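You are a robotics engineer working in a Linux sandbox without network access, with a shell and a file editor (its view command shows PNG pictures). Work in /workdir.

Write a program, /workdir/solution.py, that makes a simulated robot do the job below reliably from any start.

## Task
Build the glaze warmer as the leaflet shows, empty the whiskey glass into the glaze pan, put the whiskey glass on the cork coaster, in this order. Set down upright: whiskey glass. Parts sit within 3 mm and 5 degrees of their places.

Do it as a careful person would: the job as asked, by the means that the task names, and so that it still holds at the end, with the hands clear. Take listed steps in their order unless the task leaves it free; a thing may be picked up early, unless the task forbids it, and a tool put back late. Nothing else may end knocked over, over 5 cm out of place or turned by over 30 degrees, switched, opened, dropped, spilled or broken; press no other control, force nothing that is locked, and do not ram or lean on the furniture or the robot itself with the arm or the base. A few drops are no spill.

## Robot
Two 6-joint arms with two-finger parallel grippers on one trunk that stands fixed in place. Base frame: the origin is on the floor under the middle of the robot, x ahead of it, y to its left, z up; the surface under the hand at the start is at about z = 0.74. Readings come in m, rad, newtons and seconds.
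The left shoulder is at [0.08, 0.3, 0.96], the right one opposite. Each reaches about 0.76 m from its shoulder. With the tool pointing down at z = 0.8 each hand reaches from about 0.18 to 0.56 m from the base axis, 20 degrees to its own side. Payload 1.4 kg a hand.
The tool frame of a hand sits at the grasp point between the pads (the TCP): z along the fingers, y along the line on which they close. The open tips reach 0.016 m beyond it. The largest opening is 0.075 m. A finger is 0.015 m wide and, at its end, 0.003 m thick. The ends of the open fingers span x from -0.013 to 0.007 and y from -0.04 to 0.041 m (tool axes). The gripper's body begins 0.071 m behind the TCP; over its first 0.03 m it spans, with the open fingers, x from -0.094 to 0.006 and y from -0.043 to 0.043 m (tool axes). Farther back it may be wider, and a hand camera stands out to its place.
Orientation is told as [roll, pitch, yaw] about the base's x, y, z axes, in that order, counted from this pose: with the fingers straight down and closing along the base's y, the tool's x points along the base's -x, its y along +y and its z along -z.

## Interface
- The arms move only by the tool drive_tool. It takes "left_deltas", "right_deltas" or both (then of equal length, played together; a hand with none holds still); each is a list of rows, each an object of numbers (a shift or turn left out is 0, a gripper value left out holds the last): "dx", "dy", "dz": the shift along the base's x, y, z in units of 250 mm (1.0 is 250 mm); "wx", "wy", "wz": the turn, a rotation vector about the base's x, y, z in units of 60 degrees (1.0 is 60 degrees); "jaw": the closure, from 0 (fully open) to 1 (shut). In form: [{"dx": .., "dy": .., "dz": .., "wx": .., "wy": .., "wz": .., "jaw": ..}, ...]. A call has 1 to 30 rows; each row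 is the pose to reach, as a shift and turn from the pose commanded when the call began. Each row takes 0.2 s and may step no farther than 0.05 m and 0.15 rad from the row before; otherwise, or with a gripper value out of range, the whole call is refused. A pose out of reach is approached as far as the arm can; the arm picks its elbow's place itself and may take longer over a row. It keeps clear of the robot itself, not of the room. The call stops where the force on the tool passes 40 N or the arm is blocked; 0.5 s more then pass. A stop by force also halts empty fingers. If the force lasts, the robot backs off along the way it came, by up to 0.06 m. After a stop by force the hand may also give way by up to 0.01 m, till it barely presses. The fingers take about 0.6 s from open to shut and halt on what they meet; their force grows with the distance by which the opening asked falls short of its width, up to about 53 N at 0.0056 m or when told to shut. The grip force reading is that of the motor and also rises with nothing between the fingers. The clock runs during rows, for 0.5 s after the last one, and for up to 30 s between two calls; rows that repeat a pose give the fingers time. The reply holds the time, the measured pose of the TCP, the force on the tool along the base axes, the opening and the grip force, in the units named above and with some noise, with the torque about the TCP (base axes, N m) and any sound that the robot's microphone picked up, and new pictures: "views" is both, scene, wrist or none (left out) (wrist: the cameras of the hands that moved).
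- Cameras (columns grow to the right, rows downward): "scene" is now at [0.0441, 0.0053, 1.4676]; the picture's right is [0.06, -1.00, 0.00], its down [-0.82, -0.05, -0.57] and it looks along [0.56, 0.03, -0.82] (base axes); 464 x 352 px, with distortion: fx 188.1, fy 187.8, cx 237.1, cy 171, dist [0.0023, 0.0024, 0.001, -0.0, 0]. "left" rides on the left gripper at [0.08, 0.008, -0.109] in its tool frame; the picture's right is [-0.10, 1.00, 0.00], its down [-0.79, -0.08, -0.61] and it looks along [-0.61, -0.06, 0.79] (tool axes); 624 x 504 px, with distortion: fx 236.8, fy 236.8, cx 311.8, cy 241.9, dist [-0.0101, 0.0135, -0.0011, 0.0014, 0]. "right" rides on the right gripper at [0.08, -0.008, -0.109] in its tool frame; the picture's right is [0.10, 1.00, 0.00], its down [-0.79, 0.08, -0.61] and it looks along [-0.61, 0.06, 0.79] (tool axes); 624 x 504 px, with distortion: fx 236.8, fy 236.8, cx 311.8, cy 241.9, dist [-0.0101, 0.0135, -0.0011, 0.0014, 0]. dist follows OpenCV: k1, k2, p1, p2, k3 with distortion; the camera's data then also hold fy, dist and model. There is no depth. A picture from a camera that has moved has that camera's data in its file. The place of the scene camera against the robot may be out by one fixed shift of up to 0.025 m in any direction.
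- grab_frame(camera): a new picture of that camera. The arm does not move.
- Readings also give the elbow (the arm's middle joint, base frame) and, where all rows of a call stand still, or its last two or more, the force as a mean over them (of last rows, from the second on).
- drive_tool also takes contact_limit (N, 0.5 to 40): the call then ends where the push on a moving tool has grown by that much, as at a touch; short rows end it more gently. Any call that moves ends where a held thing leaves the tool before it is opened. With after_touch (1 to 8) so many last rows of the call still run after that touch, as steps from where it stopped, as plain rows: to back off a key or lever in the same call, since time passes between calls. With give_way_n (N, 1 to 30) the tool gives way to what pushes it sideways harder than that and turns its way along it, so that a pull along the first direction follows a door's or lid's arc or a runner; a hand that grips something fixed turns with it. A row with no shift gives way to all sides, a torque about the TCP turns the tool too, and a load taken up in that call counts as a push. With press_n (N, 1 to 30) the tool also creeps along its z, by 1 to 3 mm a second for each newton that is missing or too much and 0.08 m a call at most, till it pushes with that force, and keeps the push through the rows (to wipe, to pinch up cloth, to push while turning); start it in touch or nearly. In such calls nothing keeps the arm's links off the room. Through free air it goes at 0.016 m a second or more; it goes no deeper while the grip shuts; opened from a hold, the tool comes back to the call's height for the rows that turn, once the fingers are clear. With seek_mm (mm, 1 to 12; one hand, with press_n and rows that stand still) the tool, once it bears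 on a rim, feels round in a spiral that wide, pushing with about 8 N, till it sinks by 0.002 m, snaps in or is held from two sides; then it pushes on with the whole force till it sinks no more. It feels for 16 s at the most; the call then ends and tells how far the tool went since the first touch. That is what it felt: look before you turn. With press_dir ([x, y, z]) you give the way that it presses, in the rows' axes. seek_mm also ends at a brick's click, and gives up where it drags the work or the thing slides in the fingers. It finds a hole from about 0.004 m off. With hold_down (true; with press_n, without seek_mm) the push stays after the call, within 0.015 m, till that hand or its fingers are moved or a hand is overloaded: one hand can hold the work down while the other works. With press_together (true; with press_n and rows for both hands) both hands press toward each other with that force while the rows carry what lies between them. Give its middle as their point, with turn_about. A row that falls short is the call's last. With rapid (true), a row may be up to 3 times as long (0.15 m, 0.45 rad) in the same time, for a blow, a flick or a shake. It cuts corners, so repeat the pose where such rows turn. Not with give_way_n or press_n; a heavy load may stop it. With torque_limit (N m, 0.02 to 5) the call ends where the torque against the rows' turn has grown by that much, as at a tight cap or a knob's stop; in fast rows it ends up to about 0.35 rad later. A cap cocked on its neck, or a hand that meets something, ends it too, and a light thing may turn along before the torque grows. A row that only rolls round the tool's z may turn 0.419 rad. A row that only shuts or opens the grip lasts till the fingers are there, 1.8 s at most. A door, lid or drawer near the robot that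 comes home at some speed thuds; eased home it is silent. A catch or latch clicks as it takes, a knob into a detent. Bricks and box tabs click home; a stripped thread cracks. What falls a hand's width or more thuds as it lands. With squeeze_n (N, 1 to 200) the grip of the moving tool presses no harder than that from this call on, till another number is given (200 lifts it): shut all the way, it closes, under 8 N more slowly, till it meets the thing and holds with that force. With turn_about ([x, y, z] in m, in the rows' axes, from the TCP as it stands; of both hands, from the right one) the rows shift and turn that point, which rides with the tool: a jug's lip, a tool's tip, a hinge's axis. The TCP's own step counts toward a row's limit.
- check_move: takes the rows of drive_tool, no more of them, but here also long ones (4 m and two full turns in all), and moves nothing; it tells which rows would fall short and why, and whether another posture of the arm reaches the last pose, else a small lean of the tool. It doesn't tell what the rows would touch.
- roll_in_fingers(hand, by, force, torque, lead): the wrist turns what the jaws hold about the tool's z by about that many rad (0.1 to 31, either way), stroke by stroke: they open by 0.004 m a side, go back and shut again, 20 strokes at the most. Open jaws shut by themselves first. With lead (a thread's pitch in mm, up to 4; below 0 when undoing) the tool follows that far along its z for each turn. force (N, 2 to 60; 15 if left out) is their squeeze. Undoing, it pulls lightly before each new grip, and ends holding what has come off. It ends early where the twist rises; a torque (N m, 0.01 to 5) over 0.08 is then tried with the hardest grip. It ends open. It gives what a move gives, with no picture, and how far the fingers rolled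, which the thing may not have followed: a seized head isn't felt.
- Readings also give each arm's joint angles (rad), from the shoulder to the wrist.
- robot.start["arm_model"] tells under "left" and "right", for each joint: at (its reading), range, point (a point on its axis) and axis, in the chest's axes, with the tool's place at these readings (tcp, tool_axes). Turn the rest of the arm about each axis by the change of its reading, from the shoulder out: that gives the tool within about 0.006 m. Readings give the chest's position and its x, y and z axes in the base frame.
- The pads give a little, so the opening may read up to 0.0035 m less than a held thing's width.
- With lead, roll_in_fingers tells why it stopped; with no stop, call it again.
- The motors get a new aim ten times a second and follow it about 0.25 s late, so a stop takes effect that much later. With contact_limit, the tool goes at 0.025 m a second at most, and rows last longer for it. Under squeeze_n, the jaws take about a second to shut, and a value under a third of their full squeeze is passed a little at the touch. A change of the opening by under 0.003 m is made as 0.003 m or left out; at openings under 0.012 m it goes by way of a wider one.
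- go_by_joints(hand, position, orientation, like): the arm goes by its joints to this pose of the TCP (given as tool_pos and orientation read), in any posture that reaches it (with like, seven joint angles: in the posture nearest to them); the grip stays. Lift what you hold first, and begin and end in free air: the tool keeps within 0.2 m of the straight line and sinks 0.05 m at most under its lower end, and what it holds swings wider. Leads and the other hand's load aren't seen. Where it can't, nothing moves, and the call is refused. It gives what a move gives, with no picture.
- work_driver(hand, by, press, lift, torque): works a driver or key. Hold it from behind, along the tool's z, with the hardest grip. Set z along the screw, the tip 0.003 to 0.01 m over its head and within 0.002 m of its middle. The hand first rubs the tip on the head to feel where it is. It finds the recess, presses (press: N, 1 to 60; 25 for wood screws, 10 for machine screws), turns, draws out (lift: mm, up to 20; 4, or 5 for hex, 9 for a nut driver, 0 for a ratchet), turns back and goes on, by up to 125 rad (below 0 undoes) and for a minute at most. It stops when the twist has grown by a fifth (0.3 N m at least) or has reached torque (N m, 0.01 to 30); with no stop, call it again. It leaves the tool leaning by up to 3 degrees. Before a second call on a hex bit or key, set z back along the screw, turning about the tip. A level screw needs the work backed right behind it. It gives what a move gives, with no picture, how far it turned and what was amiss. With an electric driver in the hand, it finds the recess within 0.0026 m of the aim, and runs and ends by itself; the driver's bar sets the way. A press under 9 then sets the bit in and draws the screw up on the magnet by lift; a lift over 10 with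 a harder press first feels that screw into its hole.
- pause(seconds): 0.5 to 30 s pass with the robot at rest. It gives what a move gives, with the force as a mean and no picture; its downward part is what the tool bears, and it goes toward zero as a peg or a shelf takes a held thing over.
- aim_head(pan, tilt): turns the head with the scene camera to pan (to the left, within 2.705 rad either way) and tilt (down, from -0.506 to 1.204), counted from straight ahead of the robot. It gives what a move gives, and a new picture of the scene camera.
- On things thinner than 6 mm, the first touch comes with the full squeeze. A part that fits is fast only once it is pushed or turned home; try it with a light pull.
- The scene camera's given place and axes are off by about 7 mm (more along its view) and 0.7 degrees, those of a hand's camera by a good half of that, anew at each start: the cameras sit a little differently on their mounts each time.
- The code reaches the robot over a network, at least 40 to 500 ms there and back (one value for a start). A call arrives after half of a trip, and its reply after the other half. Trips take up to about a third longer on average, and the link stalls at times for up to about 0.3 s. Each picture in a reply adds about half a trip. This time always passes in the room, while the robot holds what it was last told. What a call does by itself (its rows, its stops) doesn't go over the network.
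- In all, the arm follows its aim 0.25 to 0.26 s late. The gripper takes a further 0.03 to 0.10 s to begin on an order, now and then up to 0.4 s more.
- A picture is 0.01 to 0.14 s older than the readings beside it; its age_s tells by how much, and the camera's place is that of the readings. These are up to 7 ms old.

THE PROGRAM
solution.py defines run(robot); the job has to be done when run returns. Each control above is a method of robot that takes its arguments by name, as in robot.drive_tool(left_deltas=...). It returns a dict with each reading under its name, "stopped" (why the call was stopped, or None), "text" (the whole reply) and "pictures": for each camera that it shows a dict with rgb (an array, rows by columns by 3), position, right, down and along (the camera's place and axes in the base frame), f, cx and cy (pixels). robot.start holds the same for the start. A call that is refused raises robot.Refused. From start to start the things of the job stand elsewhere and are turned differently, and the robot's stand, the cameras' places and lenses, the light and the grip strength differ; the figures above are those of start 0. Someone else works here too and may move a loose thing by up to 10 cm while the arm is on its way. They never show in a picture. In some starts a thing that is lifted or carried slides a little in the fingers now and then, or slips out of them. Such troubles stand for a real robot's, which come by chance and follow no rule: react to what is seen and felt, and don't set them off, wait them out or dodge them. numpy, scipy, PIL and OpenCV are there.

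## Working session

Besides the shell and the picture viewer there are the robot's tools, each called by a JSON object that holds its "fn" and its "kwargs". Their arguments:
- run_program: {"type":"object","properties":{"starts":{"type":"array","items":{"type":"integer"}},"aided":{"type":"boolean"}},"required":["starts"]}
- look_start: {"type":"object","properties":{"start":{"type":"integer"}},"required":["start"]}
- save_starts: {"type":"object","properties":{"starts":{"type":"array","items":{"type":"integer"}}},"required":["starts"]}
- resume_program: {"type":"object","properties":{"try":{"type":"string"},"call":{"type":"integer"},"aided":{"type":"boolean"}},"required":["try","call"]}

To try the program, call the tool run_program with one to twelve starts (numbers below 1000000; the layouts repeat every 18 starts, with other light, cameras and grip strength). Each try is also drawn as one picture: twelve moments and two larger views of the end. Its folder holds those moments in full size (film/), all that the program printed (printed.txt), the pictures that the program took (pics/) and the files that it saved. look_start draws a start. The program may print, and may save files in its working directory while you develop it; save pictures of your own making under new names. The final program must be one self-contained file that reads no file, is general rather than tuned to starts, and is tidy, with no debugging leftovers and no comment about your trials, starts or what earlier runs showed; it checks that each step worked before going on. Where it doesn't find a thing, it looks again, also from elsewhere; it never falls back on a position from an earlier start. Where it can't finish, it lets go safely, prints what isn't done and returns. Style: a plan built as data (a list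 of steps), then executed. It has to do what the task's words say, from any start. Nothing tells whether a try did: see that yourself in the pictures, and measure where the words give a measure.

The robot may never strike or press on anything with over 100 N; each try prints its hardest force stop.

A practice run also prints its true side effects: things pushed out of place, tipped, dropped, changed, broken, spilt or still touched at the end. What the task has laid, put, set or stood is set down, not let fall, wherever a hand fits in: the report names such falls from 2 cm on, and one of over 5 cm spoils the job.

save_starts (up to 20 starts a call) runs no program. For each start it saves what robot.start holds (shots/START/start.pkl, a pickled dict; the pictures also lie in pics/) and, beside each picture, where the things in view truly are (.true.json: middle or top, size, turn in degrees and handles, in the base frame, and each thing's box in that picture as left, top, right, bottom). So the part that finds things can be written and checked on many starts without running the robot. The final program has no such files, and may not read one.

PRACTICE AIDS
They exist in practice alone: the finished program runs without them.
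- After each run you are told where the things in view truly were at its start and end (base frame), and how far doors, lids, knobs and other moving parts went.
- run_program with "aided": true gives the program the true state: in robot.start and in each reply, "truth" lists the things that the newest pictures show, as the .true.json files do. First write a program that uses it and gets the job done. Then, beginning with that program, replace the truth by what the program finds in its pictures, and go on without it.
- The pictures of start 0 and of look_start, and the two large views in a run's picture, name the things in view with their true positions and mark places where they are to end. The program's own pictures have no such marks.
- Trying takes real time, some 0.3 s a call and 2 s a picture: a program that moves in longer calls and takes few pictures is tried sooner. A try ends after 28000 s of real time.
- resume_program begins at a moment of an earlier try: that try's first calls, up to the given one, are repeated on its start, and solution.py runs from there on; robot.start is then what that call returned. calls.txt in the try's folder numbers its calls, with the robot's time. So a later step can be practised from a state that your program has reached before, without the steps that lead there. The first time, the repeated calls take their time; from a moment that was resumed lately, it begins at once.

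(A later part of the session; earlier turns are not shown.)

```bash
cd /workdir; ls; wc -l src/*.py; ls -t runs 2>/dev/null | head
```

```text
__pycache__
build.sh
dev
pics
runs
shots
solution.py
src
start0
v
   129 src/10_geometry.py
   374 src/20_shapes.py
   308 src/30_vision.py
   123 src/40_kinematics.py
   239 src/50_arm.py
   213 src/60_bench.py
   171 src/70_looking.py
   196 src/75_grips.py
   328 src/80_handling.py
    57 src/90_plan.py
  2138 total
021_start13
021_start10
021_start11
021_start14
021_start15
021_start12
021_start16
021_start9
020_start73
020_start75
```

```bash
cd /workdir; cat src/10_geometry.py src/20_shapes.py
```

```text
"""Builds the glaze warmer, empties the whiskey glass into its pan and sets the glass on the coaster.

Every part has a small 3D model whose edges are fitted to the pictures. The board and the parts on
it calibrate each arm as it works; a part in the hand is measured against the warmer and steered
into its place. Lengths are in metres, poses are 4 x 4 matrices in the base frame, or stacks of them.
"""
import itertools
from collections import defaultdict, namedtuple
from contextlib import suppress

import cv2
import numpy as np
from scipy.spatial.transform import Rotation

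# ------------------------------------------------------------------------------------------ poses

X_AXIS, Y_AXIS, UP = np.eye(3)
DEG = np.pi / 180
FINGERS_DOWN = np.diag([-1.0, 1.0, -1.0])
inverse = np.linalg.inv


def norm(v):
    return np.linalg.norm(v, axis=-1)


def unit(v):
    v = np.asarray(v, float)
    return v / (norm(v)[..., None] + 1e-12)


def wrap(angle):
    return (angle + np.pi) % (2 * np.pi) - np.pi


def times(amounts, vector):
    return np.asarray(amounts, float)[..., None] * vector


def turn(vector):
    vector = np.asarray(vector, float)
    return Rotation.from_rotvec(vector.reshape(-1, 3)).as_matrix().reshape(vector.shape + (3,))


def turn_vector(R):
    return Rotation.from_matrix(R.reshape(-1, 3, 3)).as_rotvec().reshape(R.shape[:-1])


def pose(position=(0, 0, 0), R=np.eye(3)):
    T = np.zeros(np.broadcast_shapes(np.shape(position)[:-1], R.shape[:-2]) + (4, 4))
    T[..., :3, :3], T[..., :3, 3], T[..., 3, 3] = R, position, 1
    return T


def origin(T):
    return T[..., :3, 3]


def axes(T):
    return T[..., :3, :3]


def upright(position=(0, 0, 0), yaw=0.0):
    return pose(position, turn(times(yaw, UP)))


def carry(T, points):
    """One point, or a list of points, given in the frame T."""
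    points = np.asarray(points, float)
    if points.ndim == 1:
        return axes(T) @ points + origin(T)
    return points @ axes(T).swapaxes(-1, -2) + origin(T)[..., None, :]


def shifted(T, by):
    return pose(origin(T) + by, axes(T))


def nudged(T, twist):
    """T shifted by twist[:3] and turned about its own origin by twist[3:], in base axes."""
    return pose(origin(T) + twist[..., :3], turn(twist[..., 3:]) @ axes(T))


def twist_between(A, B):
    """The twist that nudges A onto B."""
    return np.concatenate([origin(B) - origin(A), turn_vector(axes(B) @ axes(A).swapaxes(-1, -2))], -1)


def yaw_of(T):
    return np.arctan2(T[..., 1, 0] - T[..., 0, 1], T[..., 0, 0] + T[..., 1, 1])


def heading_of(T):
    """The way that a tool's fingers lean."""
    return np.arctan2(-T[..., 0, 1], T[..., 1, 1])


def tilt_of(T):
    return np.arccos(np.clip(T[..., 2, 2], -1, 1))


def tool_axes(heading, lean, roll=0.0):
    """Fingers leaning from straight down towards a heading, then rolled about that heading."""
    return turn(times(heading, UP)) @ turn(times(roll, X_AXIS)) @ turn(times(lean, -Y_AXIS)) @ FINGERS_DOWN


def orthonormal(R):
    u, _, vt = np.linalg.svd(R)
    return u @ vt


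def spread(shift, angle, frame=np.eye(3)):
    """Covariance of a twist from standard deviations along and about the axes of a frame."""
    root = np.kron(np.eye(2), frame) @ np.diag(np.r_[np.ones(3) * shift, np.ones(3) * angle] + 1e-6)
    return root @ root.T


def spread_about(pivot, T, shift, angle):
    """Covariance of the twist of T if it shifts along and turns about the axes of a pivot."""
    lever = np.eye(6)
    lever[:3, 3:] = np.cross(np.eye(3), origin(T) - origin(pivot)).T
    return lever @ spread(shift, angle, axes(pivot)) @ lever.T


def combinations(*choices):
    """Every combination of the given values, as one array for each kind."""
    return np.array(list(itertools.product(*choices)), float).T


# ----------------------------------------------------------------------------------------- shapes

TABLE_Z, BOARD_Z, RAIL_HEIGHT, RACK_HEIGHT = 0.740, 0.752, 0.016, 0.014
BASE_HEIGHT, RECESS_DEPTH = 0.017, 0.011
PEG_ALONG, PEG_ACROSS, PEG_LENGTH = 0.042, 0.060, 0.009
FRAME_HEIGHT, PLATE_THICKNESS = 0.062, 0.004
PAN_RADIUS, PAN_HEIGHT = 0.061, 0.078
GLASS_RADIUS, GLASS_HEIGHT, COASTER_HEIGHT = 0.027, 0.080, 0.006
HANDLE = np.array([[0.084, 0, 0.0681], [0.152, 0, 0.0767]])

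# How red, green and blue change on crossing an edge inwards; ANY takes every change of colour.
DARK = -np.ones(3) / 3
YELLOW = np.array([0.5, 0.5, -1.0])
BLUE = np.array([-1.0, 0.0, 1.0])
RED = np.array([1.0, -0.7, -0.3])
ANY = np.zeros(3)

# Columns of a table of edge samples. A sample shows where both of its faces look at the camera.
AT, ALONG, INWARD, FACE, OTHER_FACE, COLOUR = (slice(i, i + 3) for i in range(0, 18, 3))
WEIGHT = 18


def edge_table(at, along, inward, face, other_face, colour, weight):
    columns = [np.broadcast_to(c, at.shape) for c in (at, along, inward, face, other_face, colour)]
    return np.hstack(columns + [np.full((len(at), 1), float(weight))])


def carry_edges(T, edges):
    moved = edges.copy()
    moved[:, :15] = (edges[:, :15].reshape(-1, 3) @ T[:3, :3].T).reshape(-1, 15)
    moved[:, AT] += T[:3, 3]
    return moved


def line(a, b, count, margin=0.06):
    a, b = np.array(a, float), np.array(b, float)
    return a + np.linspace(margin, 1 - margin, count)[:, None] * (b - a), unit(b - a)


def circle(centre, radius, count):
    """Points, tangents and outward normals of a level circle."""
    angle = (np.arange(count) + 0.5) * 2 * np.pi / count
    out = np.c_[np.cos(angle), np.sin(angle), np.zeros(count)]
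    return centre + radius * out, np.cross(UP, out), out


class Shape:
    """Edges that a camera can see on a part, and the solids that it fills."""

    def __init__(self):
        self.edges = np.zeros((0, 19))
        self.barrels = []
        self.solids = []
        self.shading = None
        self.tint = None

    def mark(self, at, along, inward, face, colour, weight=1.0, other_face=None):
        other_face = face if other_face is None else other_face
        self.edges = np.vstack([self.edges, edge_table(at, along, inward, face, other_face, colour, weight)])

    def corner(self, at, along, a, b, colour, from_a=1.0, from_b=1.0, crease=0.0):
        """The edge between faces a and b: an outline seen from either one, a crease from both."""
        if from_a:
            self.mark(at, along, -b, a, colour, from_a, -b)
        if from_b:
            self.mark(at, along, -a, b, colour, from_b, -a)
        if crease:
            self.mark(at, along, -b, a, ANY, crease, b)

    def slab(self, half, bottom, top, colour, pitch, crease=0.0, foot=1.0):
        """The edges of a box round the z axis."""
        for out in (X_AXIS, Y_AXIS, -X_AXIS, -Y_AXIS):
            side = np.cross(UP, out)
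            middle, reach = out * (np.abs(out[:2]) @ half), side * (np.abs(side[:2]) @ half)
            count = max(4, int(2 * norm(reach) / pitch))
            at, along = line(middle - reach, middle + reach, count, 0.06 if count > 4 else 0.25)
            self.corner(at + UP * top, along, UP, out, colour, crease=crease)
            self.corner(at + UP * bottom, along, out, -UP, colour, foot, foot)

    def disc(self, centre, radius, count, colour, weight=1.0):
        at, along, out = circle(np.array(centre, float), radius, count)
        self.mark(at, along, -out, UP, colour, weight)

    def hoop(self, z, radius, count, inward, colour, weight=1.0):
        at, along, out = circle(UP * z, radius, count)
        self.mark(at, along, inward, out, colour, weight)

    def barrel(self, a, b, radius, count, colour, weight=1.0, flare=0.0):
        self.barrels.append((np.array(a, float), np.array(b, float), radius, count, colour, weight, flare))

    def box(self, low, high):
        low, high = np.array(low, float), np.array(high, float)
        self.solids.append((False, (low + high) / 2, (high - low) / 2))

    def drum(self, radius, bottom, top, at=(0, 0)):
        self.solids.append((True, np.r_[at, (bottom + top) / 2], np.array([radius, radius, (top - bottom) / 2])))

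    def edges_from(self, eye):
        """All edge samples, with the outlines that the round parts show to an eye."""
        tables = [self.edges]
        for a, b, radius, count, colour, weight, flare in self.barrels:
            at, along = line(a, b, count, 0.1)
            radii = radius + flare * np.linspace(0.1, 0.9, count)
            across = eye - a - along * ((eye - a) @ along)
            if norm(across) > 1.2 * radius:
                near, side = radius / norm(across), np.cross(along, unit(across))
                for sign in (1, -1):
                    out = unit(across) * near + sign * side * np.sqrt(1 - near ** 2)
                    view = unit(eye - at)
                    tables.append(edge_table(at + times(radii, out), along, -out, view, view, colour, weight))
        return np.vstack(tables)

    def distance(self, points):
        """Signed distance of points from the solids."""
        nearest = np.full(points.shape[:-1], np.inf)
        for round_, centre, half in self.solids:
            x, y, z = (np.abs(points[..., i] - centre[i]) for i in range(3))
            sides = [np.hypot(x, y) - half[0]] if round_ else [x - half[0], y - half[1]]
            d = np.array(sides + [z - half[2]])
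            nearest = np.minimum(nearest, np.sqrt((np.maximum(d, 0) ** 2).sum(0)) + np.minimum(d.max(0), 0))
        return nearest

    def skin(self, pitch=0.024):
        """Points that cover the solids."""
        points = []
        for round_, centre, half in self.solids:
            x, y, z = (np.linspace(-h, h, 2 + int(2 * h / pitch)) for h in half)
            if round_:
                points += [circle(centre + UP * level, half[0], 4 + int(6 * half[0] / pitch))[0] for level in z]
            else:
                points.append(centre + combinations(x, y, z).T)
        return np.vstack(points)

    def hides(self, points, eye, grow, first=None):
        """Which points lie behind or in the (first so many) solids, grown by a margin, seen from an eye."""
        hidden = np.zeros(len(points), bool)
        ray = eye - points + 1e-9
        for round_, centre, half in self.solids[:first]:
            start, half = points - centre, half + grow
            a, b = (-half - start) / ray, (half - start) / ray
            enter, leave = np.minimum(a, b).max(1), np.maximum(a, b).min(1)
            if round_:
                square = (ray[:, :2] ** 2).sum(1)
                middle = -(start[:, :2] * ray[:, :2]).sum(1) / square
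                chord = np.sqrt(np.maximum(middle ** 2 - ((start[:, :2] ** 2).sum(1) - half[..., 0] ** 2) / square, 0))
                enter, leave = np.maximum(enter, middle - chord), np.minimum(leave, middle + chord)
            hidden |= (enter < leave) & (leave > 0) & (enter < 1)
        return hidden


class Balls:
    """A shape made of balls, each a centre and a radius."""

    def __init__(self, balls):
        self.centres, self.radii = balls[:, :3], balls[:, 3]

    def distance(self, points):
        squares = (points ** 2).sum(-1)[..., None] - 2 * points @ self.centres.T + (self.centres ** 2).sum(-1)
        return (np.sqrt(np.maximum(squares, 0)) - self.radii).min(-1)

    def hides(self, points, eye, grow):
        ray, out = (eye - points)[:, None], self.centres - points[:, None]
        share = np.clip((out * ray).sum(-1) / (ray ** 2).sum(-1), 0, 1)
        return (norm(out - times(share, ray)) < self.radii + grow).any(-1)


def peg_holes():
    return [np.array([a * PEG_ALONG, b * PEG_ACROSS, 0]) for a in (-1, 1) for b in (-1, 1)]


def board_shape():
    s = Shape()
    s.slab((0.1697, 0.2798), -0.011, 0, -YELLOW, 0.012, foot=0.3)
    s.box((-0.170, -0.280, -0.012), (0.170, 0.280, 0))
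    for rail in (0.020, 0.120):
        s.box((rail - 0.005, -0.235, 0), (rail + 0.005, -0.135, RAIL_HEIGHT))
    return s


def rack_shape():
    s = Shape()
    s.slab((0.065, 0.040), 0, 0.0136, YELLOW, 0.008, foot=0.0)
    s.box((-0.065, -0.040, 0), (0.065, 0.040, RACK_HEIGHT))
    return s


def block_shape(low, high):
    s = Shape()
    s.box(low, high)
    return s


def trunk_shape():
    """The robot's own deck with the mast of its head and both shoulders."""
    s = block_shape((-0.3, -0.47, 0.7), (0.17, 0.47, 0.87))
    s.drum(0.05, 0.87, 1.5, (-0.035, 0))
    for side in (1, -1):
        s.drum(0.06, 0.87, 1.02, (0.06, side * 0.3))
    return s


def base_shape():
    s = Shape()
    s.slab((0.0727, 0.0727), 0.0035, BASE_HEIGHT, DARK, 0.006, crease=0.4, foot=0.8)
    for hole in peg_holes():
        s.disc(hole + UP * BASE_HEIGHT, 0.0044, 10, DARK)
    at, along, out = circle(UP * BASE_HEIGHT, 0.0288, 36)
    s.mark(at, along, -out, UP, DARK, 1.0, -out)
    s.box((-0.073, -0.073, 0), (0.073, 0.073, BASE_HEIGHT))
    return s


def can_shape():
    s = Shape()
    s.hoop(0.0137, 0.0281, 40, UP, BLUE)
    s.hoop(0.0344, 0.0281, 40, -UP, BLUE)
    s.barrel(UP * 0.0137, UP * 0.0344, 0.0281, 6, BLUE)
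    at, along, out = circle(UP * 0.0396, 0.0272, 40)
    s.mark(at, along, -out, UP, ANY, 0.7, -out)
    s.drum(0.028, 0, 0.040)
    return s


def frame_shape():
    """Long axis along x, origin under the middle of the lower bar."""
    s = Shape()
    lines = [(wall, (-half, 0, z), (half, 0, z), count) for wall, half, z, count in (
        (-UP, 0.037, 0.0005, 14), (UP, 0.028, 0.0148, 10), (-UP, 0.028, 0.0472, 10), (UP, 0.037, 0.0619, 14))]
    for side in (1, -1):
        lines += [(-side * X_AXIS, (side * 0.0362, 0, 0.023), (side * 0.0362, 0, 0.039), 4),
                  (side * X_AXIS, (side * 0.0539, 0, 0.002), (side * 0.0539, 0, 0.060), 12)]
        x = side * PEG_ALONG
        for z in (-0.007, FRAME_HEIGHT + 0.002):
            s.barrel((x, 0, z), (x, 0, z + 0.005), 0.0035, 3, YELLOW, 0.5)
        s.drum(0.004, -PEG_LENGTH, FRAME_HEIGHT + PEG_LENGTH, (x, 0))
        s.box((side * 0.045 - 0.009, -0.004, 0), (side * 0.045 + 0.009, 0.004, FRAME_HEIGHT))
    for face, (wall, a, b, count) in itertools.product((Y_AXIS, -Y_AXIS), lines):
        at, along = line(a, b, count)
        s.corner(at + face * 0.004, along, face, wall, YELLOW, crease=0.4)
    s.box((-0.054, -0.004, 0), (0.054, 0.004, 0.015))
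    s.box((-0.054, -0.004, 0.047), (0.054, 0.004, FRAME_HEIGHT))
    return s


def frame_probes(low, high):
    """Some points in a side frame's middle plane whose signed distance from it lies within bounds."""
    points = combinations(np.arange(-62, 63), [0], np.arange(-8, 71)).T / 1000
    distances = frame_shape().distance(points)
    points = points[(distances > low) & (distances < high)]
    return points[::len(points) // 40]


FRAME_CORE, FRAME_HALO = frame_probes(-1, -0.0025), frame_probes(0.005, 1)
FRAME_BLOCK = block_shape((-0.054, -0.004, 0), (0.054, 0.004, FRAME_HEIGHT))


def plate_shape():
    s = Shape()
    s.slab((0.0729, 0.0729), 0.0002, 0.0039, ANY, 0.006, crease=0.5)
    s.disc(UP * 0.0039, 0.0355, 40, ANY)
    at, along, out = circle(UP * 0.0002, 0.0355, 40)
    s.mark(at, along, -out, -out, ANY)
    for hole in peg_holes():
        s.disc(hole + UP * 0.0039, 0.0045, 10, ANY)
    s.box((-0.073, -0.073, 0), (0.073, 0.073, PLATE_THICKNESS))
    return s


def bowl_shape():
    s = Shape()
    s.disc(UP * 0.0782, 0.0604, 72, -RED)
    at, along, out = circle(UP * 0.0779, 0.0608, 72)
    s.mark(at, along, -UP, out, RED, 1.0, 0.08 * out - UP)
    s.hoop(0.0024, 0.0587, 60, UP, RED)
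    s.barrel(UP * 0.008, UP * 0.072, 0.0582, 8, RED, 0.3, flare=0.0027)
    s.drum(0.0597, 0, 0.04)
    s.drum(PAN_RADIUS, 0.04, PAN_HEIGHT)
    s.shading = 2
    return s


def pan_shape():
    """Origin under the middle of the bowl, handle along x."""
    s = bowl_shape()
    s.barrel(*HANDLE, 0.0088, 14, ANY)
    s.barrel((0.063, 0, 0.0654), HANDLE[0], 0.0045, 4, RED)
    s.box((0.061, -0.009, 0.059), (0.152, 0.009, 0.086))
    return s


def glass_shape():
    s = Shape()
    s.disc(UP * GLASS_HEIGHT, 0.0269, 40, DARK)
    s.disc(UP * GLASS_HEIGHT, 0.0246, 40, -DARK)
    at, along, _ = circle(UP * GLASS_HEIGHT, 0.026, 24)
    s.mark(at, along, -UP, -UP, DARK)
    s.hoop(0.0003, 0.0245, 32, UP, ANY)
    s.barrel(UP * 0.008, UP * 0.060, 0.0252, 10, ANY, 0.5, flare=0.001)
    s.drum(GLASS_RADIUS, 0, GLASS_HEIGHT)
    s.shading = 0
    return s


def coaster_shape():
    s = Shape()
    at, along, out = circle(UP * 0.0053, 0.0419, 56)
    s.mark(at, along, -out, UP, ANY)
    s.drum(0.042, 0, COASTER_HEIGHT)
    s.tint = YELLOW
    return s


# Outline of each open finger of the right hand in tool axes: up the inner side, round the tip and
# down the outer side. The left hand is its mirror image.
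FINGER_OUTLINES = 1e-3 * np.array([
    [[-48.0, -39.8, -32.7], [-9.9, -37.7, 12.0], [4.0, -38.3, 18.0], [5.7, -40.6, 16.4],
     [6.0, -45.3, -11.6], [4.9, -62.0, -48.5], [4.5, -62.3, -68.1]],
    [[-55.6, 39.6, -41.6], [-8.9, 37.0, 12.9], [4.1, 37.6, 17.5], [5.8, 39.8, 16.3],
     [5.9, 44.6, -11.2], [6.3, 62.0, -53.4], [6.8, 61.5, -60.6]]])
WIDEST = 0.075


def finger_outlines(side, opening):
    outlines = FINGER_OUTLINES * [1, -side, 1]
    return outlines + np.sign(outlines) * Y_AXIS * (opening - WIDEST) / 2


def fingers_shape(side, opening):
    s = Shape()
    for outline in finger_outlines(side, opening):
        inside = outline[[0, 1, 4, 5]].mean(0)
        for a, b, count in zip(outline, outline[1:], (14, 4, 2, 8, 14, 6)):
            at, along = line(a, b, count, 0.3 if count == 2 else 0.12)
            s.mark(at, along, unit(inside - (a + b) / 2), np.array([0.6, 0, -0.8]), DARK)
    return s


def hand_balls(opening):
    """Balls (centre in tool axes, radius) that fill the fingers, and others for the body and camera."""
    finger = 1e-3 * np.array([[-7, 13, 2], [3, 15, 2], [-14, 3, 3], [3, 3, 3], [-24, -10, 4], [-10, -10, 4],
                              [2, -10, 4], [-34, -28, 8], [-18, -28, 8], [-2, -28, 8], [-42, -46, 12],
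                              [-24, -46, 12], [-6, -46, 12], [-82, -64, 12], [-56, -62, 12], [-32, -62, 12],
                              [-6, -62, 12]])
    x, z, radius = finger.T
    fingers = np.vstack([np.c_[x, sign * (opening / 2 + radius), z, radius] for sign in (1, -1)])
    palm = combinations((-79, -56, -33, -9), (-47, -16, 16, 47), [-86], [15]).T
    rest = [[-44, 0, -115, 34], [-44, 0, -145, 34], [-44, 0, -166, 40],
            [86, 0, -117, 26], [55, 0, -130, 14], [25, 0, -135, 14]]
    return fingers, 1e-3 * np.vstack([palm, rest])


class Thing:
    """A shape with a name and a pose; the pose is None while the thing's place is not known."""

    def __init__(self, name, shape, where=None):
        self.name, self.shape, self.pose, self.last_pose = name, shape, where, None

    def lose(self):
        if self.pose is not None:
            self.pose, self.last_pose = None, self.pose

    @property
    def position(self):
        return origin(self.pose)

    @property
    def top(self):
        skin = carry(self.pose, self.shape.skin())
        return np.r_[skin[:, :2].mean(0), skin[:, 2].max()]

    def distance(self, points):
        return self.shape.distance(carry(inverse(self.pose), points))
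```

```bash
cd /workdir; cat src/30_vision.py src/40_kinematics.py
```

```text
# ----------------------------------------------------------------------------------------- vision

def white_balanced(rgb):
    """The picture with its palest bright parts made grey and given a set brightness."""
    pixels = rgb[::4, ::4].reshape(-1, 3).astype(np.float32)
    pixels = pixels[pixels.mean(1) >= np.percentile(pixels.mean(1), 70)]
    warmth = (pixels[:, 0] - pixels[:, 2]) / (pixels.sum(1) + 1)
    white = np.median(pixels[warmth <= np.percentile(warmth, 30)], axis=0)
    return rgb.astype(np.float32) * (220 / np.maximum(white, 60))


class Shot:
    """A picture with its lens and the best known pose of its camera."""

    def __init__(self, picture):
        self.image = white_balanced(np.asarray(picture["rgb"]))
        self.pose = pose(picture["position"], orthonormal(np.c_[picture["right"], picture["down"], picture["along"]]))
        self.focal = np.array([picture["f"], picture.get("fy", picture["f"])])
        self.centre = np.array([picture["cx"], picture["cy"]])
        self.lens = np.array(picture.get("dist", np.zeros(5)), float)
        self.size = np.array(self.image.shape[1::-1])
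        self.covered = np.zeros(self.image.shape[:2], np.uint8)
        self.in_front = []
        self.sure = False

    @property
    def eye(self):
        return origin(self.pose)

    def project(self, points):
        v = (points - self.eye) @ axes(self.pose)
        depth = np.maximum(v[..., 2], 1e-3)
        x, y = np.clip(v[..., 0] / depth, -3, 3), np.clip(v[..., 1] / depth, -3, 3)
        k1, k2, p1, p2, k3 = self.lens
        r = np.minimum(x * x + y * y, 4)
        gain = 1 + r * (k1 + r * (k2 + r * k3))
        flat = np.stack([x * gain + 2 * p1 * x * y + p2 * (r + 2 * x * x),
                         y * gain + 2 * p2 * x * y + p1 * (r + 2 * y * y)], -1)
        return flat * self.focal + self.centre

    def shows(self, pixels):
        inside = ((pixels > 3) & (pixels < self.size - 4)).all(-1)
        index = np.clip(np.rint(pixels), 0, self.size - 1).astype(int)
        return inside & (self.covered[index[..., 1], index[..., 0]] == 0)

    def cover_gripper(self, tool, side, opening):
        """Leaves out the pixels that the hand's own fingers and body take up."""
        body = np.array([[0.005, y, -0.060] for y in (-0.05, 0.05)])
        for outline in (*finger_outlines(side, opening), body):
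            pixels = self.project(carry(tool, outline))
            down = pixels[[0, -1]] * [1, 0] + [0, self.size[1]]
            cv2.fillPoly(self.covered, [np.rint(np.vstack([pixels, down[::-1]])).astype(np.int32)], 1)
        self.covered = cv2.dilate(self.covered, np.ones((7, 7), np.uint8))

    def normals(self, edges, at):
        """Pixels of the edge samples at these points and the unit normals that point inwards."""
        pixels = self.project(at)
        along = unit(self.project(at + 1e-4 * edges[..., ALONG]) - pixels)
        normal = along[..., ::-1] * [-1, 1]
        inward = self.project(at + 1e-4 * edges[..., INWARD]) - pixels
        return pixels, normal * np.where((normal * inward).sum(-1) < 0, -1, 1)[..., None]

    def visible_edges(self, things, scenery=()):
        """The things' edge samples that face the camera and that nothing hides; foreshortened ones count less."""
        tables = []
        for thing in things:
            eye = carry(inverse(thing.pose), self.eye)
            edges = thing.shape.edges_from(eye)
            view = unit(eye - edges[:, AT])
            edges[:, WEIGHT] *= np.minimum(norm(np.cross(view, edges[:, ALONG])) / 0.55, 1) ** 3
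            edges = edges[((view * edges[:, FACE]).sum(1) > 0.08) & ((view * edges[:, OTHER_FACE]).sum(1) > 0)]
            edges = carry_edges(thing.pose, edges[~thing.shape.hides(edges[:, AT], eye, -0.0025, thing.shape.shading)])
            edges = edges[self.shows(self.project(edges[:, AT]))]
            for other in [*scenery, *self.in_front]:
                if other is not thing and other.pose is not None and len(edges):
                    back = inverse(other.pose)
                    points = carry(back, edges[:, AT])
                    touching = other.shape.distance(points) < 0.003
                    margin = np.where(touching, -0.0015, 0.002)[:, None]
                    edges = edges[~other.shape.hides(points, carry(back, self.eye), margin)]
            tables.append(edges)
        return np.vstack(tables)

    def colours(self, pixels):
        pixels = pixels.astype(np.float32)
        return cv2.remap(self.image, pixels[..., 0], pixels[..., 1], cv2.INTER_LINEAR,
                         borderMode=cv2.BORDER_REPLICATE)

    def contrast_across(self, edges, pixels, normals, reach):
        """The wanted contrast at each half pixel along each normal, from -reach to reach."""
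        middle = pixels[:, None] + normals[:, None] * np.arange(-reach - 1, reach + 1.1, 0.5)[:, None]
        along = (normals[:, ::-1] * [-1, 1])[:, None]
        profile = sum(self.colours(middle + k * along) for k in (-1, 0, 1)) / 3
        return contrast(profile[:, 4:] - profile[:, :-4], edges[:, None, COLOUR]) * self.shows(middle[:, 2:-2])

    def pixel_rates(self, at, normals, pivot):
        """How far each sample moves along its normal per unit of a twist about the pivot."""
        moves = self.project(at[:, None] + 1e-5 * np.eye(3)) - self.project(at)[:, None]
        rates = (moves * normals[:, None]).sum(-1) / 1e-5
        return np.c_[rates, np.cross(at - pivot, rates)]


def contrast(change, colour):
    return np.where(colour.any(-1), (change * colour).sum(-1), norm(change) / 1.7)


def nearest_edges(strength, reach):
    """Offset of the best matching edge along each normal, and how clear that edge is (0 to 1)."""
    offsets, middle = np.arange(-reach, reach + 0.1, 0.5), strength[:, 1:-1]
    peaks = (middle >= strength[:, :-2]) & (middle > strength[:, 2:]) & (middle > 4)
    merit = peaks * np.sqrt(np.abs(middle)) * np.exp(-(offsets[1:-1] / reach) ** 2)
    best, rows = merit.argmax(1) + 1, np.arange(len(strength))
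    a, b, c = (strength[rows, best + k] for k in (-1, 0, 1))
    offset = offsets[best] + np.clip(0.25 * (a - c) / np.minimum(a - 2 * b + c, -1e-6), -0.25, 0.25)
    return offset, peaks.any(1) * np.clip(b / 12, 0, 1)


class Fit:
    """A twist found in pictures, its covariance, and the weight of edges in view and matched."""

    def __init__(self, twist, covariance, in_view=0.0, matched=0.0):
        self.twist, self.covariance, self.in_view, self.matched = twist, covariance, in_view, matched

    @property
    def share(self):
        return self.matched / max(self.in_view, 1e-9)

    @property
    def merit(self):
        return 1.3 * self.matched - 0.3 * self.in_view

    def holds(self, share=0.5, matched=15):
        return self.share >= share and self.matched >= matched

    def fails(self, share=0.35):
        """Whether the thing should show well and does not."""
        return self.in_view > 30 and self.share < share


def fit_edges(mover, shots, things, scenery, prior):
    """Moves one thing, or the camera of one shot, until the edges lie on those in the pictures."""
    start, sign = mover.pose, -1 if isinstance(mover, Shot) else 1
    stiffness = np.linalg.inv(prior)

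    def sample(twist, reach):
        mover.pose = nudged(start, twist)
        parts = [(np.zeros(0), np.zeros((0, 6)), np.zeros((0, 4 * reach + 1)))]
        for shot in shots:
            edges = shot.visible_edges(things, scenery)
            if len(edges):
                pixels, normals = shot.normals(edges, edges[:, AT])
                parts.append((edges[:, WEIGHT], sign * shot.pixel_rates(edges[:, AT], normals, origin(mover.pose)),
                              shot.contrast_across(edges, pixels, normals, reach)))
        return [np.concatenate(column) for column in zip(*parts)]

    def refine(twist):
        result = Fit(twist, prior)
        for reach in (4, 3, 2, 2):
            worth, rates, strength = sample(twist, reach)
            if len(worth) < 6:
                return Fit(twist, prior)
            offset, clarity = nearest_edges(strength, reach)
            step = np.zeros(6)
            for _ in range(4):
                weight = worth * clarity / (1 + ((offset - rates @ step) * 3 / reach) ** 2) ** 2
                information = rates.T @ (rates * weight[:, None]) + stiffness
                step = np.linalg.solve(information, rates.T @ (weight * offset) - stiffness @ twist)
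            twist = twist + step
            close = np.exp(-((offset - rates @ step) / 1.1) ** 4) * clarity
            result = Fit(twist, np.linalg.inv(information), worth.sum(), close @ worth)
        return result

    best, root = refine(np.zeros(6)), np.linalg.cholesky(prior)
    for scale in (1, 0.5, 0.25):
        twists, wander = likely_twists(sample, best.twist * (scale < 1), scale * root)
        best = max([best, *map(refine, twists)], key=lambda fit: fit.merit - 0.5 * fit.twist @ stiffness @ fit.twist)
        if wander < 6:
            break
    mover.pose = nudged(start, best.twist)
    return best


def likely_twists(sample, centre, root):
    """Starting points for a fit, from draws round a twist, and how many pixels those draws wander."""
    rates = (sample(centre, 1)[1] @ root).astype(np.float32)
    if len(rates) < 6:
        return [], 0
    wander = float(np.sqrt(np.mean((rates ** 2).sum(1))))
    reach = int(np.clip(4 * wander, 6, 90))
    worth, _, strength = sample(centre, reach)
    merit = (np.sqrt(np.clip(strength / 40, 0, 1)) * worth[:, None]).astype(np.float32)
    rng = np.random.default_rng(0)
    draws, width = rng.normal(0, 1.3, (2500, 6)), 0.35
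    while True:
        blurred = cv2.GaussianBlur(merit, (0, 1), max(1.0, 2 * width * wander))
        index = np.clip(2 * (draws @ rates.T + reach) + 0.5, 0, 4 * reach).astype(int)
        score = blurred[np.arange(len(worth)), index].sum(1) - 0.15 * (draws ** 2).sum(1)
        draws = draws[np.argsort(-score)]
        if width * wander < 0.5:
            break
        draws = np.repeat(draws[:100], 15, axis=0) + rng.normal(0, 0.8 * width, (1500, 6))
        width *= 0.65
    picks = []
    for draw in draws[:400]:
        if len(picks) < 3 and all(np.sqrt(np.mean((rates @ (draw - p)) ** 2)) > 1.2 for p in picks):
            picks.append(draw)
    return [centre + root @ draw for draw in picks], wander


def edge_votes(shot, thing, poses, blur):
    """For a thing at poses that are close and turned alike: the contrast on its edges, and their weight."""
    middle = poses[len(poses) // 2]
    edges = shot.visible_edges([Thing(thing.name, thing.shape, middle)])
    edges = edges[::1 + len(edges) // 70 * (len(poses) > 1)]
    if not len(edges):
        return np.zeros((2, len(poses)))
    normals = blur * shot.normals(edges, edges[:, AT])[1]
    pixels = shot.project(edges[:, AT] + (origin(poses) - origin(middle))[:, None])
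    across, along = (contrast(shot.colours(pixels + step) - shot.colours(pixels - step), edges[:, COLOUR])
                     for step in (normals, normals[:, ::-1] * [-1, 1]))
    votes, weight = np.clip((across - 0.5 * np.abs(along)) / 25, 0, 1), edges[:, WEIGHT] * shot.shows(pixels)
    if thing.shape.tint is not None:
        inside = shot.colours(pixels + 2 * normals)
        votes *= np.clip(inside @ thing.shape.tint / (0.1 * inside.sum(-1) + 5), 0, 1)
    return np.array([(votes * weight).sum(1), weight.sum(1)])


def likely_poses(shots, thing, poses, count, blur=1.5):
    """The best few of the given poses for a thing, well apart."""
    cells = np.floor((origin(poses) - origin(poses).min(0))[:, :2] / max(0.06, 0.025 * blur ** 2))
    kinds = np.c_[cells, np.round(axes(poses).reshape(-1, 9) / 0.035)] + 0.0
    _, group, sizes = np.unique(kinds, axis=0, return_inverse=True, return_counts=True)
    tally = np.zeros((2, len(poses)))
    for members in np.split(np.argsort(group.ravel(), kind="stable"), np.cumsum(sizes)[:-1]):
        tally[:, members] = sum(edge_votes(shot, thing, poses[members], blur) for shot in shots)
    score = tally[0] / (tally[1] + 0.3 * tally[1].max() + 1e-9)
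    found = []
    for _ in range(count):
        found.append(poses[score.argmax()])
        score[norm(origin(poses) - origin(found[-1])) < 0.02] = -1
    return found


class Brass:
    """The brass that a picture shows within a cloud of points, apart from that of known things."""

    def __init__(self, shot, known, cloud):
        _, green, blue = np.moveaxis(shot.image, -1, 0)
        brass = np.clip(((green - blue) / (np.minimum(green + blue, 250) + 15) - 0.38) / 0.07, -1, 1)
        blind = shot.covered.copy()
        for thing in known:
            pixels = shot.project(carry(thing.pose, thing.shape.skin(0.002)))
            column, row = np.rint(pixels[shot.shows(pixels)]).astype(int).T
            blind[row, column] = 1
        self.shot, self.map = shot, brass * (1 - cv2.dilate(blind, np.ones((3, 3), np.uint8)))
        self.in_cloud = self.at(cloud, 1.5)
        self.behind = 3 * cloud[self.in_cloud > 0.6][:40] - 2 * shot.eye

    def at(self, points, blur):
        """Whether points show as brass (1) or not (-1); 0 where the picture cannot tell."""
        pixels = np.clip(self.shot.project(points) + 1.5, 0, self.shot.size + 1).astype(int)
        return np.pad(cv2.GaussianBlur(self.map, (0, 0), blur), 1)[pixels[..., 1], pixels[..., 0]]

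    def match(self, poses, blur):
        """How well a side frame at each pose keeps to the brass, ends with it, and covers all of it."""
        core, halo = (self.at(carry(poses, points), blur) for points in (FRAME_CORE, FRAME_HALO))
        eyes, behind = carry(inverse(poses), self.shot.eye), carry(inverse(poses), self.behind)
        covered = FRAME_BLOCK.hides(behind.reshape(-1, 3), np.repeat(eyes, len(self.behind), 0), 0.001 * blur)
        facing = np.abs(unit(eyes)[:, 1])
        return core.mean(1) - facing * np.maximum(halo, 0).mean(1) + covered.reshape(len(poses), -1).sum(1) / 40


def brass_poses(shots, known, middle, half, count):
    """The few poses within a box in which a side frame best matches the brass in the pictures."""
    chance, centre = np.random.default_rng(0), pose(UP * FRAME_HEIGHT / 2)
    cloud = middle + chance.uniform(-1, 1, (int(np.prod(half) * 2e8), 3)) * half
    views = [Brass(shot, known, cloud) for shot in shots]

    def match(poses, blur):
        sunk = np.maximum(TABLE_Z - carry(poses, FRAME_CORE)[..., 2].min(1), 0)
        return sum(view.match(poses, blur) for view in views) - 1000 * sunk

    cloud = cloud[np.argsort(-sum(view.in_cloud for view in views))[:3000]]
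    R = Rotation.from_quat(chance.normal(size=(40000, 4))).as_matrix()
    poses = pose(chance.choice(cloud, len(R)), R) @ pose(-chance.choice(FRAME_CORE, len(R)))
    scores = match(poses, 4)
    for stage, width in enumerate(np.geomspace(1, 0.15, 12)):
        poses = poses[np.argsort(-scores)[:500 - 30 * stage]]
        steps = chance.normal(0, width * np.repeat([0.006, 0.15], 3), (14, len(poses), 6))
        tries = np.concatenate([poses[None], nudged(poses @ centre, steps) @ inverse(centre)])
        scores = match(tries.reshape(-1, 4, 4), 1 + 3 * width).reshape(len(tries), -1)
        poses, scores = tries[scores.argmax(0), np.arange(len(poses))], scores.max(0)
    for _ in range(count):
        best = poses[scores.argmax()]
        scores[FRAME_BLOCK.distance(carry(inverse(best) @ poses, FRAME_CORE)).max(1) < 0.004] = -np.inf
        yield best


def spun(T, degrees):
    """Poses turned about their own upright axis by each of the angles."""
    return (T[..., None, :, :] @ upright(yaw=np.array(degrees) * DEG)).reshape(-1, 4, 4)


def grid(centre, half_x, half_y, pitch):
    x, y = np.meshgrid(np.arange(-half_x, half_x + 1e-9, pitch), np.arange(-half_y, half_y + 1e-9, pitch))
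    return centre + np.c_[x.ravel(), y.ravel(), np.zeros(x.size)]


# ------------------------------------------------------------------------------------- kinematics

JOINTS = [0, 1, 3, 4, 5, 6]
ARM_RADII = np.array([0.045, 0.045, 0.045, 0.036, 0.036, 0.036])


class Chain:
    """An arm as its motors tell it: a swivel, three joints in one upright plane, a swing and a roll.

    Its angles are zero with all links pointing straight up and the swing and roll in their middle.
    """

    def __init__(self, model, chest):
        points = np.array(model["point"])[JOINTS] + chest
        axis = unit(np.array(model["axis"])[JOINTS])
        wrist = points[5] + axis[5] * ((points[4] - points[5]) @ axis[5])
        tool = pose(np.array(model["tcp"]) + chest, orthonormal(np.array(model["tool_axes"]).T))
        self.shoulder = np.r_[points[0, :2], points[1, 2]]
        self.outset = norm(points[1] - self.shoulder)
        self.lengths = norm(np.diff([*points[1:4], wrist], axis=0))
        self.wrist_in_tool = carry(inverse(tool), wrist)
        sense = np.sign((axis * [UP, Y_AXIS, Y_AXIS, Y_AXIS, -X_AXIS, -UP]).sum(1))
        travel = (np.array(model["range"]).T - model["at"])[:, JOINTS]
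        self.limits = self.solve(tool) + np.sort(sense * travel, axis=0)

    def joints(self, angles):
        """Where the shoulder, the elbow, the end of the forearm and the wrist are."""
        out = np.stack([np.cos(angles[..., :1]), np.sin(angles[..., :1]), 0 * angles[..., :1]], -1)
        pitch = np.cumsum(angles[..., 1:4], -1)[..., None]
        links = self.lengths[:, None] * (np.sin(pitch) * out + np.cos(pitch) * UP)
        return self.shoulder + np.cumsum(np.concatenate([self.outset * out, links], -2), -2)

    def balls(self, angles):
        """Centres of balls, ARM_RADII wide, that fill the forearm and the swing motor beside the wrist."""
        _, elbow, end, wrist = np.moveaxis(self.joints(angles), -2, 0)
        across = np.stack([-np.sin(angles[..., 0]), np.cos(angles[..., 0]), 0 * angles[..., 0]], -1)
        ahead = np.cross(unit(wrist - end), across)
        forearm = [end + share * (elbow - end) for share in (0, 0.25, 0.5)]
        return np.stack(forearm + [(end + wrist) / 2 + 0.035 * ahead, wrist + 0.05 * ahead, wrist + 0.07 * ahead], -2)

    def forward(self, angles):
        R = (turn(times(angles[..., 0], UP)) @ turn(times(angles[..., 1:4].sum(-1) - np.pi, Y_AXIS))
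             @ turn(times(angles[..., 4], -X_AXIS)) @ turn(times(angles[..., 5], -UP)) @ FINGERS_DOWN)
        return pose(self.joints(angles)[..., 3, :] - R @ self.wrist_in_tool, R)

    def solve(self, tool):
        """Joint angles for a tool pose; out of reach, the elbow comes out stretched."""
        wrist = carry(tool, self.wrist_in_tool) - self.shoulder
        swivel = np.arctan2(wrist[..., 1], wrist[..., 0])
        R = turn(times(swivel, -UP)) @ axes(tool) @ FINGERS_DOWN
        pitch = np.arctan2(R[..., 0, 2], R[..., 2, 2]) + np.pi
        swing, roll = np.arcsin(np.clip(R[..., 1, 2], -1, 1)), -np.arctan2(R[..., 1, 0], R[..., 1, 1])
        upper, fore, last = self.lengths
        out, up = norm(wrist[..., :2]) - self.outset - last * np.sin(pitch), wrist[..., 2] - last * np.cos(pitch)
        elbow = np.arccos(np.clip((out ** 2 + up ** 2 - upper ** 2 - fore ** 2) / (2 * upper * fore), -1, 1))
        lift = np.arctan2(out, up) - np.arctan2(fore * np.sin(elbow), upper + fore * np.cos(elbow))
        return np.stack([swivel, lift, elbow, pitch - lift - elbow, swing, roll], -1)

    def slack(self, angles):
        """How far the nearest joint is from its end, or the elbow or wrist from lining up."""
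        ends = np.minimum(angles - self.limits[0], self.limits[1] - angles).min(-1)
        return np.minimum(ends, np.minimum(0.5 * (angles[..., 2] - 0.2), 1.35 - np.abs(angles[..., 4])))


class Calibration:
    """A Kalman filter for where the tool truly is at given joint readings.

    Its state holds joint offsets, a shift and tilt of the shoulder, a twist of the tool, the sag of
    shoulder and elbow, and a remainder that holds only near the present posture.
    """

    OFFSETS, SHOULDER, TOOL, SAG, LOCAL = slice(0, 6), slice(6, 12), slice(12, 18), slice(18, 20), slice(20, 26)
    LOCAL_SPREAD = np.r_[[0.0015] * 3, [0.003] * 3]

    def __init__(self, chain):
        self.chain = chain
        self.state = np.zeros(26)
        self.covariance = np.diag(np.r_[0.012, 0.012, 0.015, 0.035, 0.035, 0.035,
                                        0.014, 0.014, 0.005, 0.003, 0.003, 0.008,
                                        [0.0015] * 3, [0.003] * 3, 0.02, 0.03, self.LOCAL_SPREAD] ** 2)

    def tool(self, angles, state=None):
        state = self.state if state is None else state
        joints = self.chain.joints(angles)
        levers = norm(joints[..., 3:, :2] - joints[..., :2, :2]) - [0.4, 0.25]
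        angles = angles + state[..., self.OFFSETS] + (state[..., self.SAG] * levers) @ np.eye(6)[1:3]
        shoulder = pose(self.chain.shoulder)
        tool = nudged(shoulder, state[..., self.SHOULDER]) @ inverse(shoulder) @ self.chain.forward(angles)
        return nudged(tool @ nudged(pose(), state[..., self.TOOL]), state[..., self.LOCAL])

    def angles_for(self, target):
        """The joint readings that truly put the tool at a pose."""
        angles = self.chain.solve(target)
        for _ in range(3):
            angles = self.chain.solve(nudged(target, twist_between(self.tool(angles), self.chain.forward(angles))))
        return angles

    def rates(self, angles, mount):
        """Twist of the camera per unit of each state."""
        varied = self.tool(angles, self.state + 1e-5 * np.eye(len(self.state)))
        return twist_between(self.tool(angles) @ mount, varied @ mount).T / 1e-5

    def age(self, distance):
        """Forgets the local remainder as the hand moves on."""
        keep = np.ones(len(self.state))
        keep[self.LOCAL] = 0.97 * np.exp(-distance / 0.2)
        self.state *= keep
        self.covariance *= np.outer(keep, keep)
        self.covariance[self.LOCAL, self.LOCAL] += np.diag((1 - keep[self.LOCAL] ** 2) * self.LOCAL_SPREAD ** 2)

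    def widened(self, doubt):
        """The covariance with a larger doubt about the local remainder."""
        covariance = self.covariance.copy()
        covariance[self.LOCAL, self.LOCAL] += np.diag((doubt * self.LOCAL_SPREAD) ** 2)
        return covariance

    def learn(self, rates, fit, covariance):
        prior = rates @ covariance @ rates.T
        gain = covariance @ rates.T @ np.linalg.inv(prior)
        self.state = self.state + gain @ fit.twist
        self.covariance = covariance - gain @ (prior - fit.covariance) @ gain.T
```

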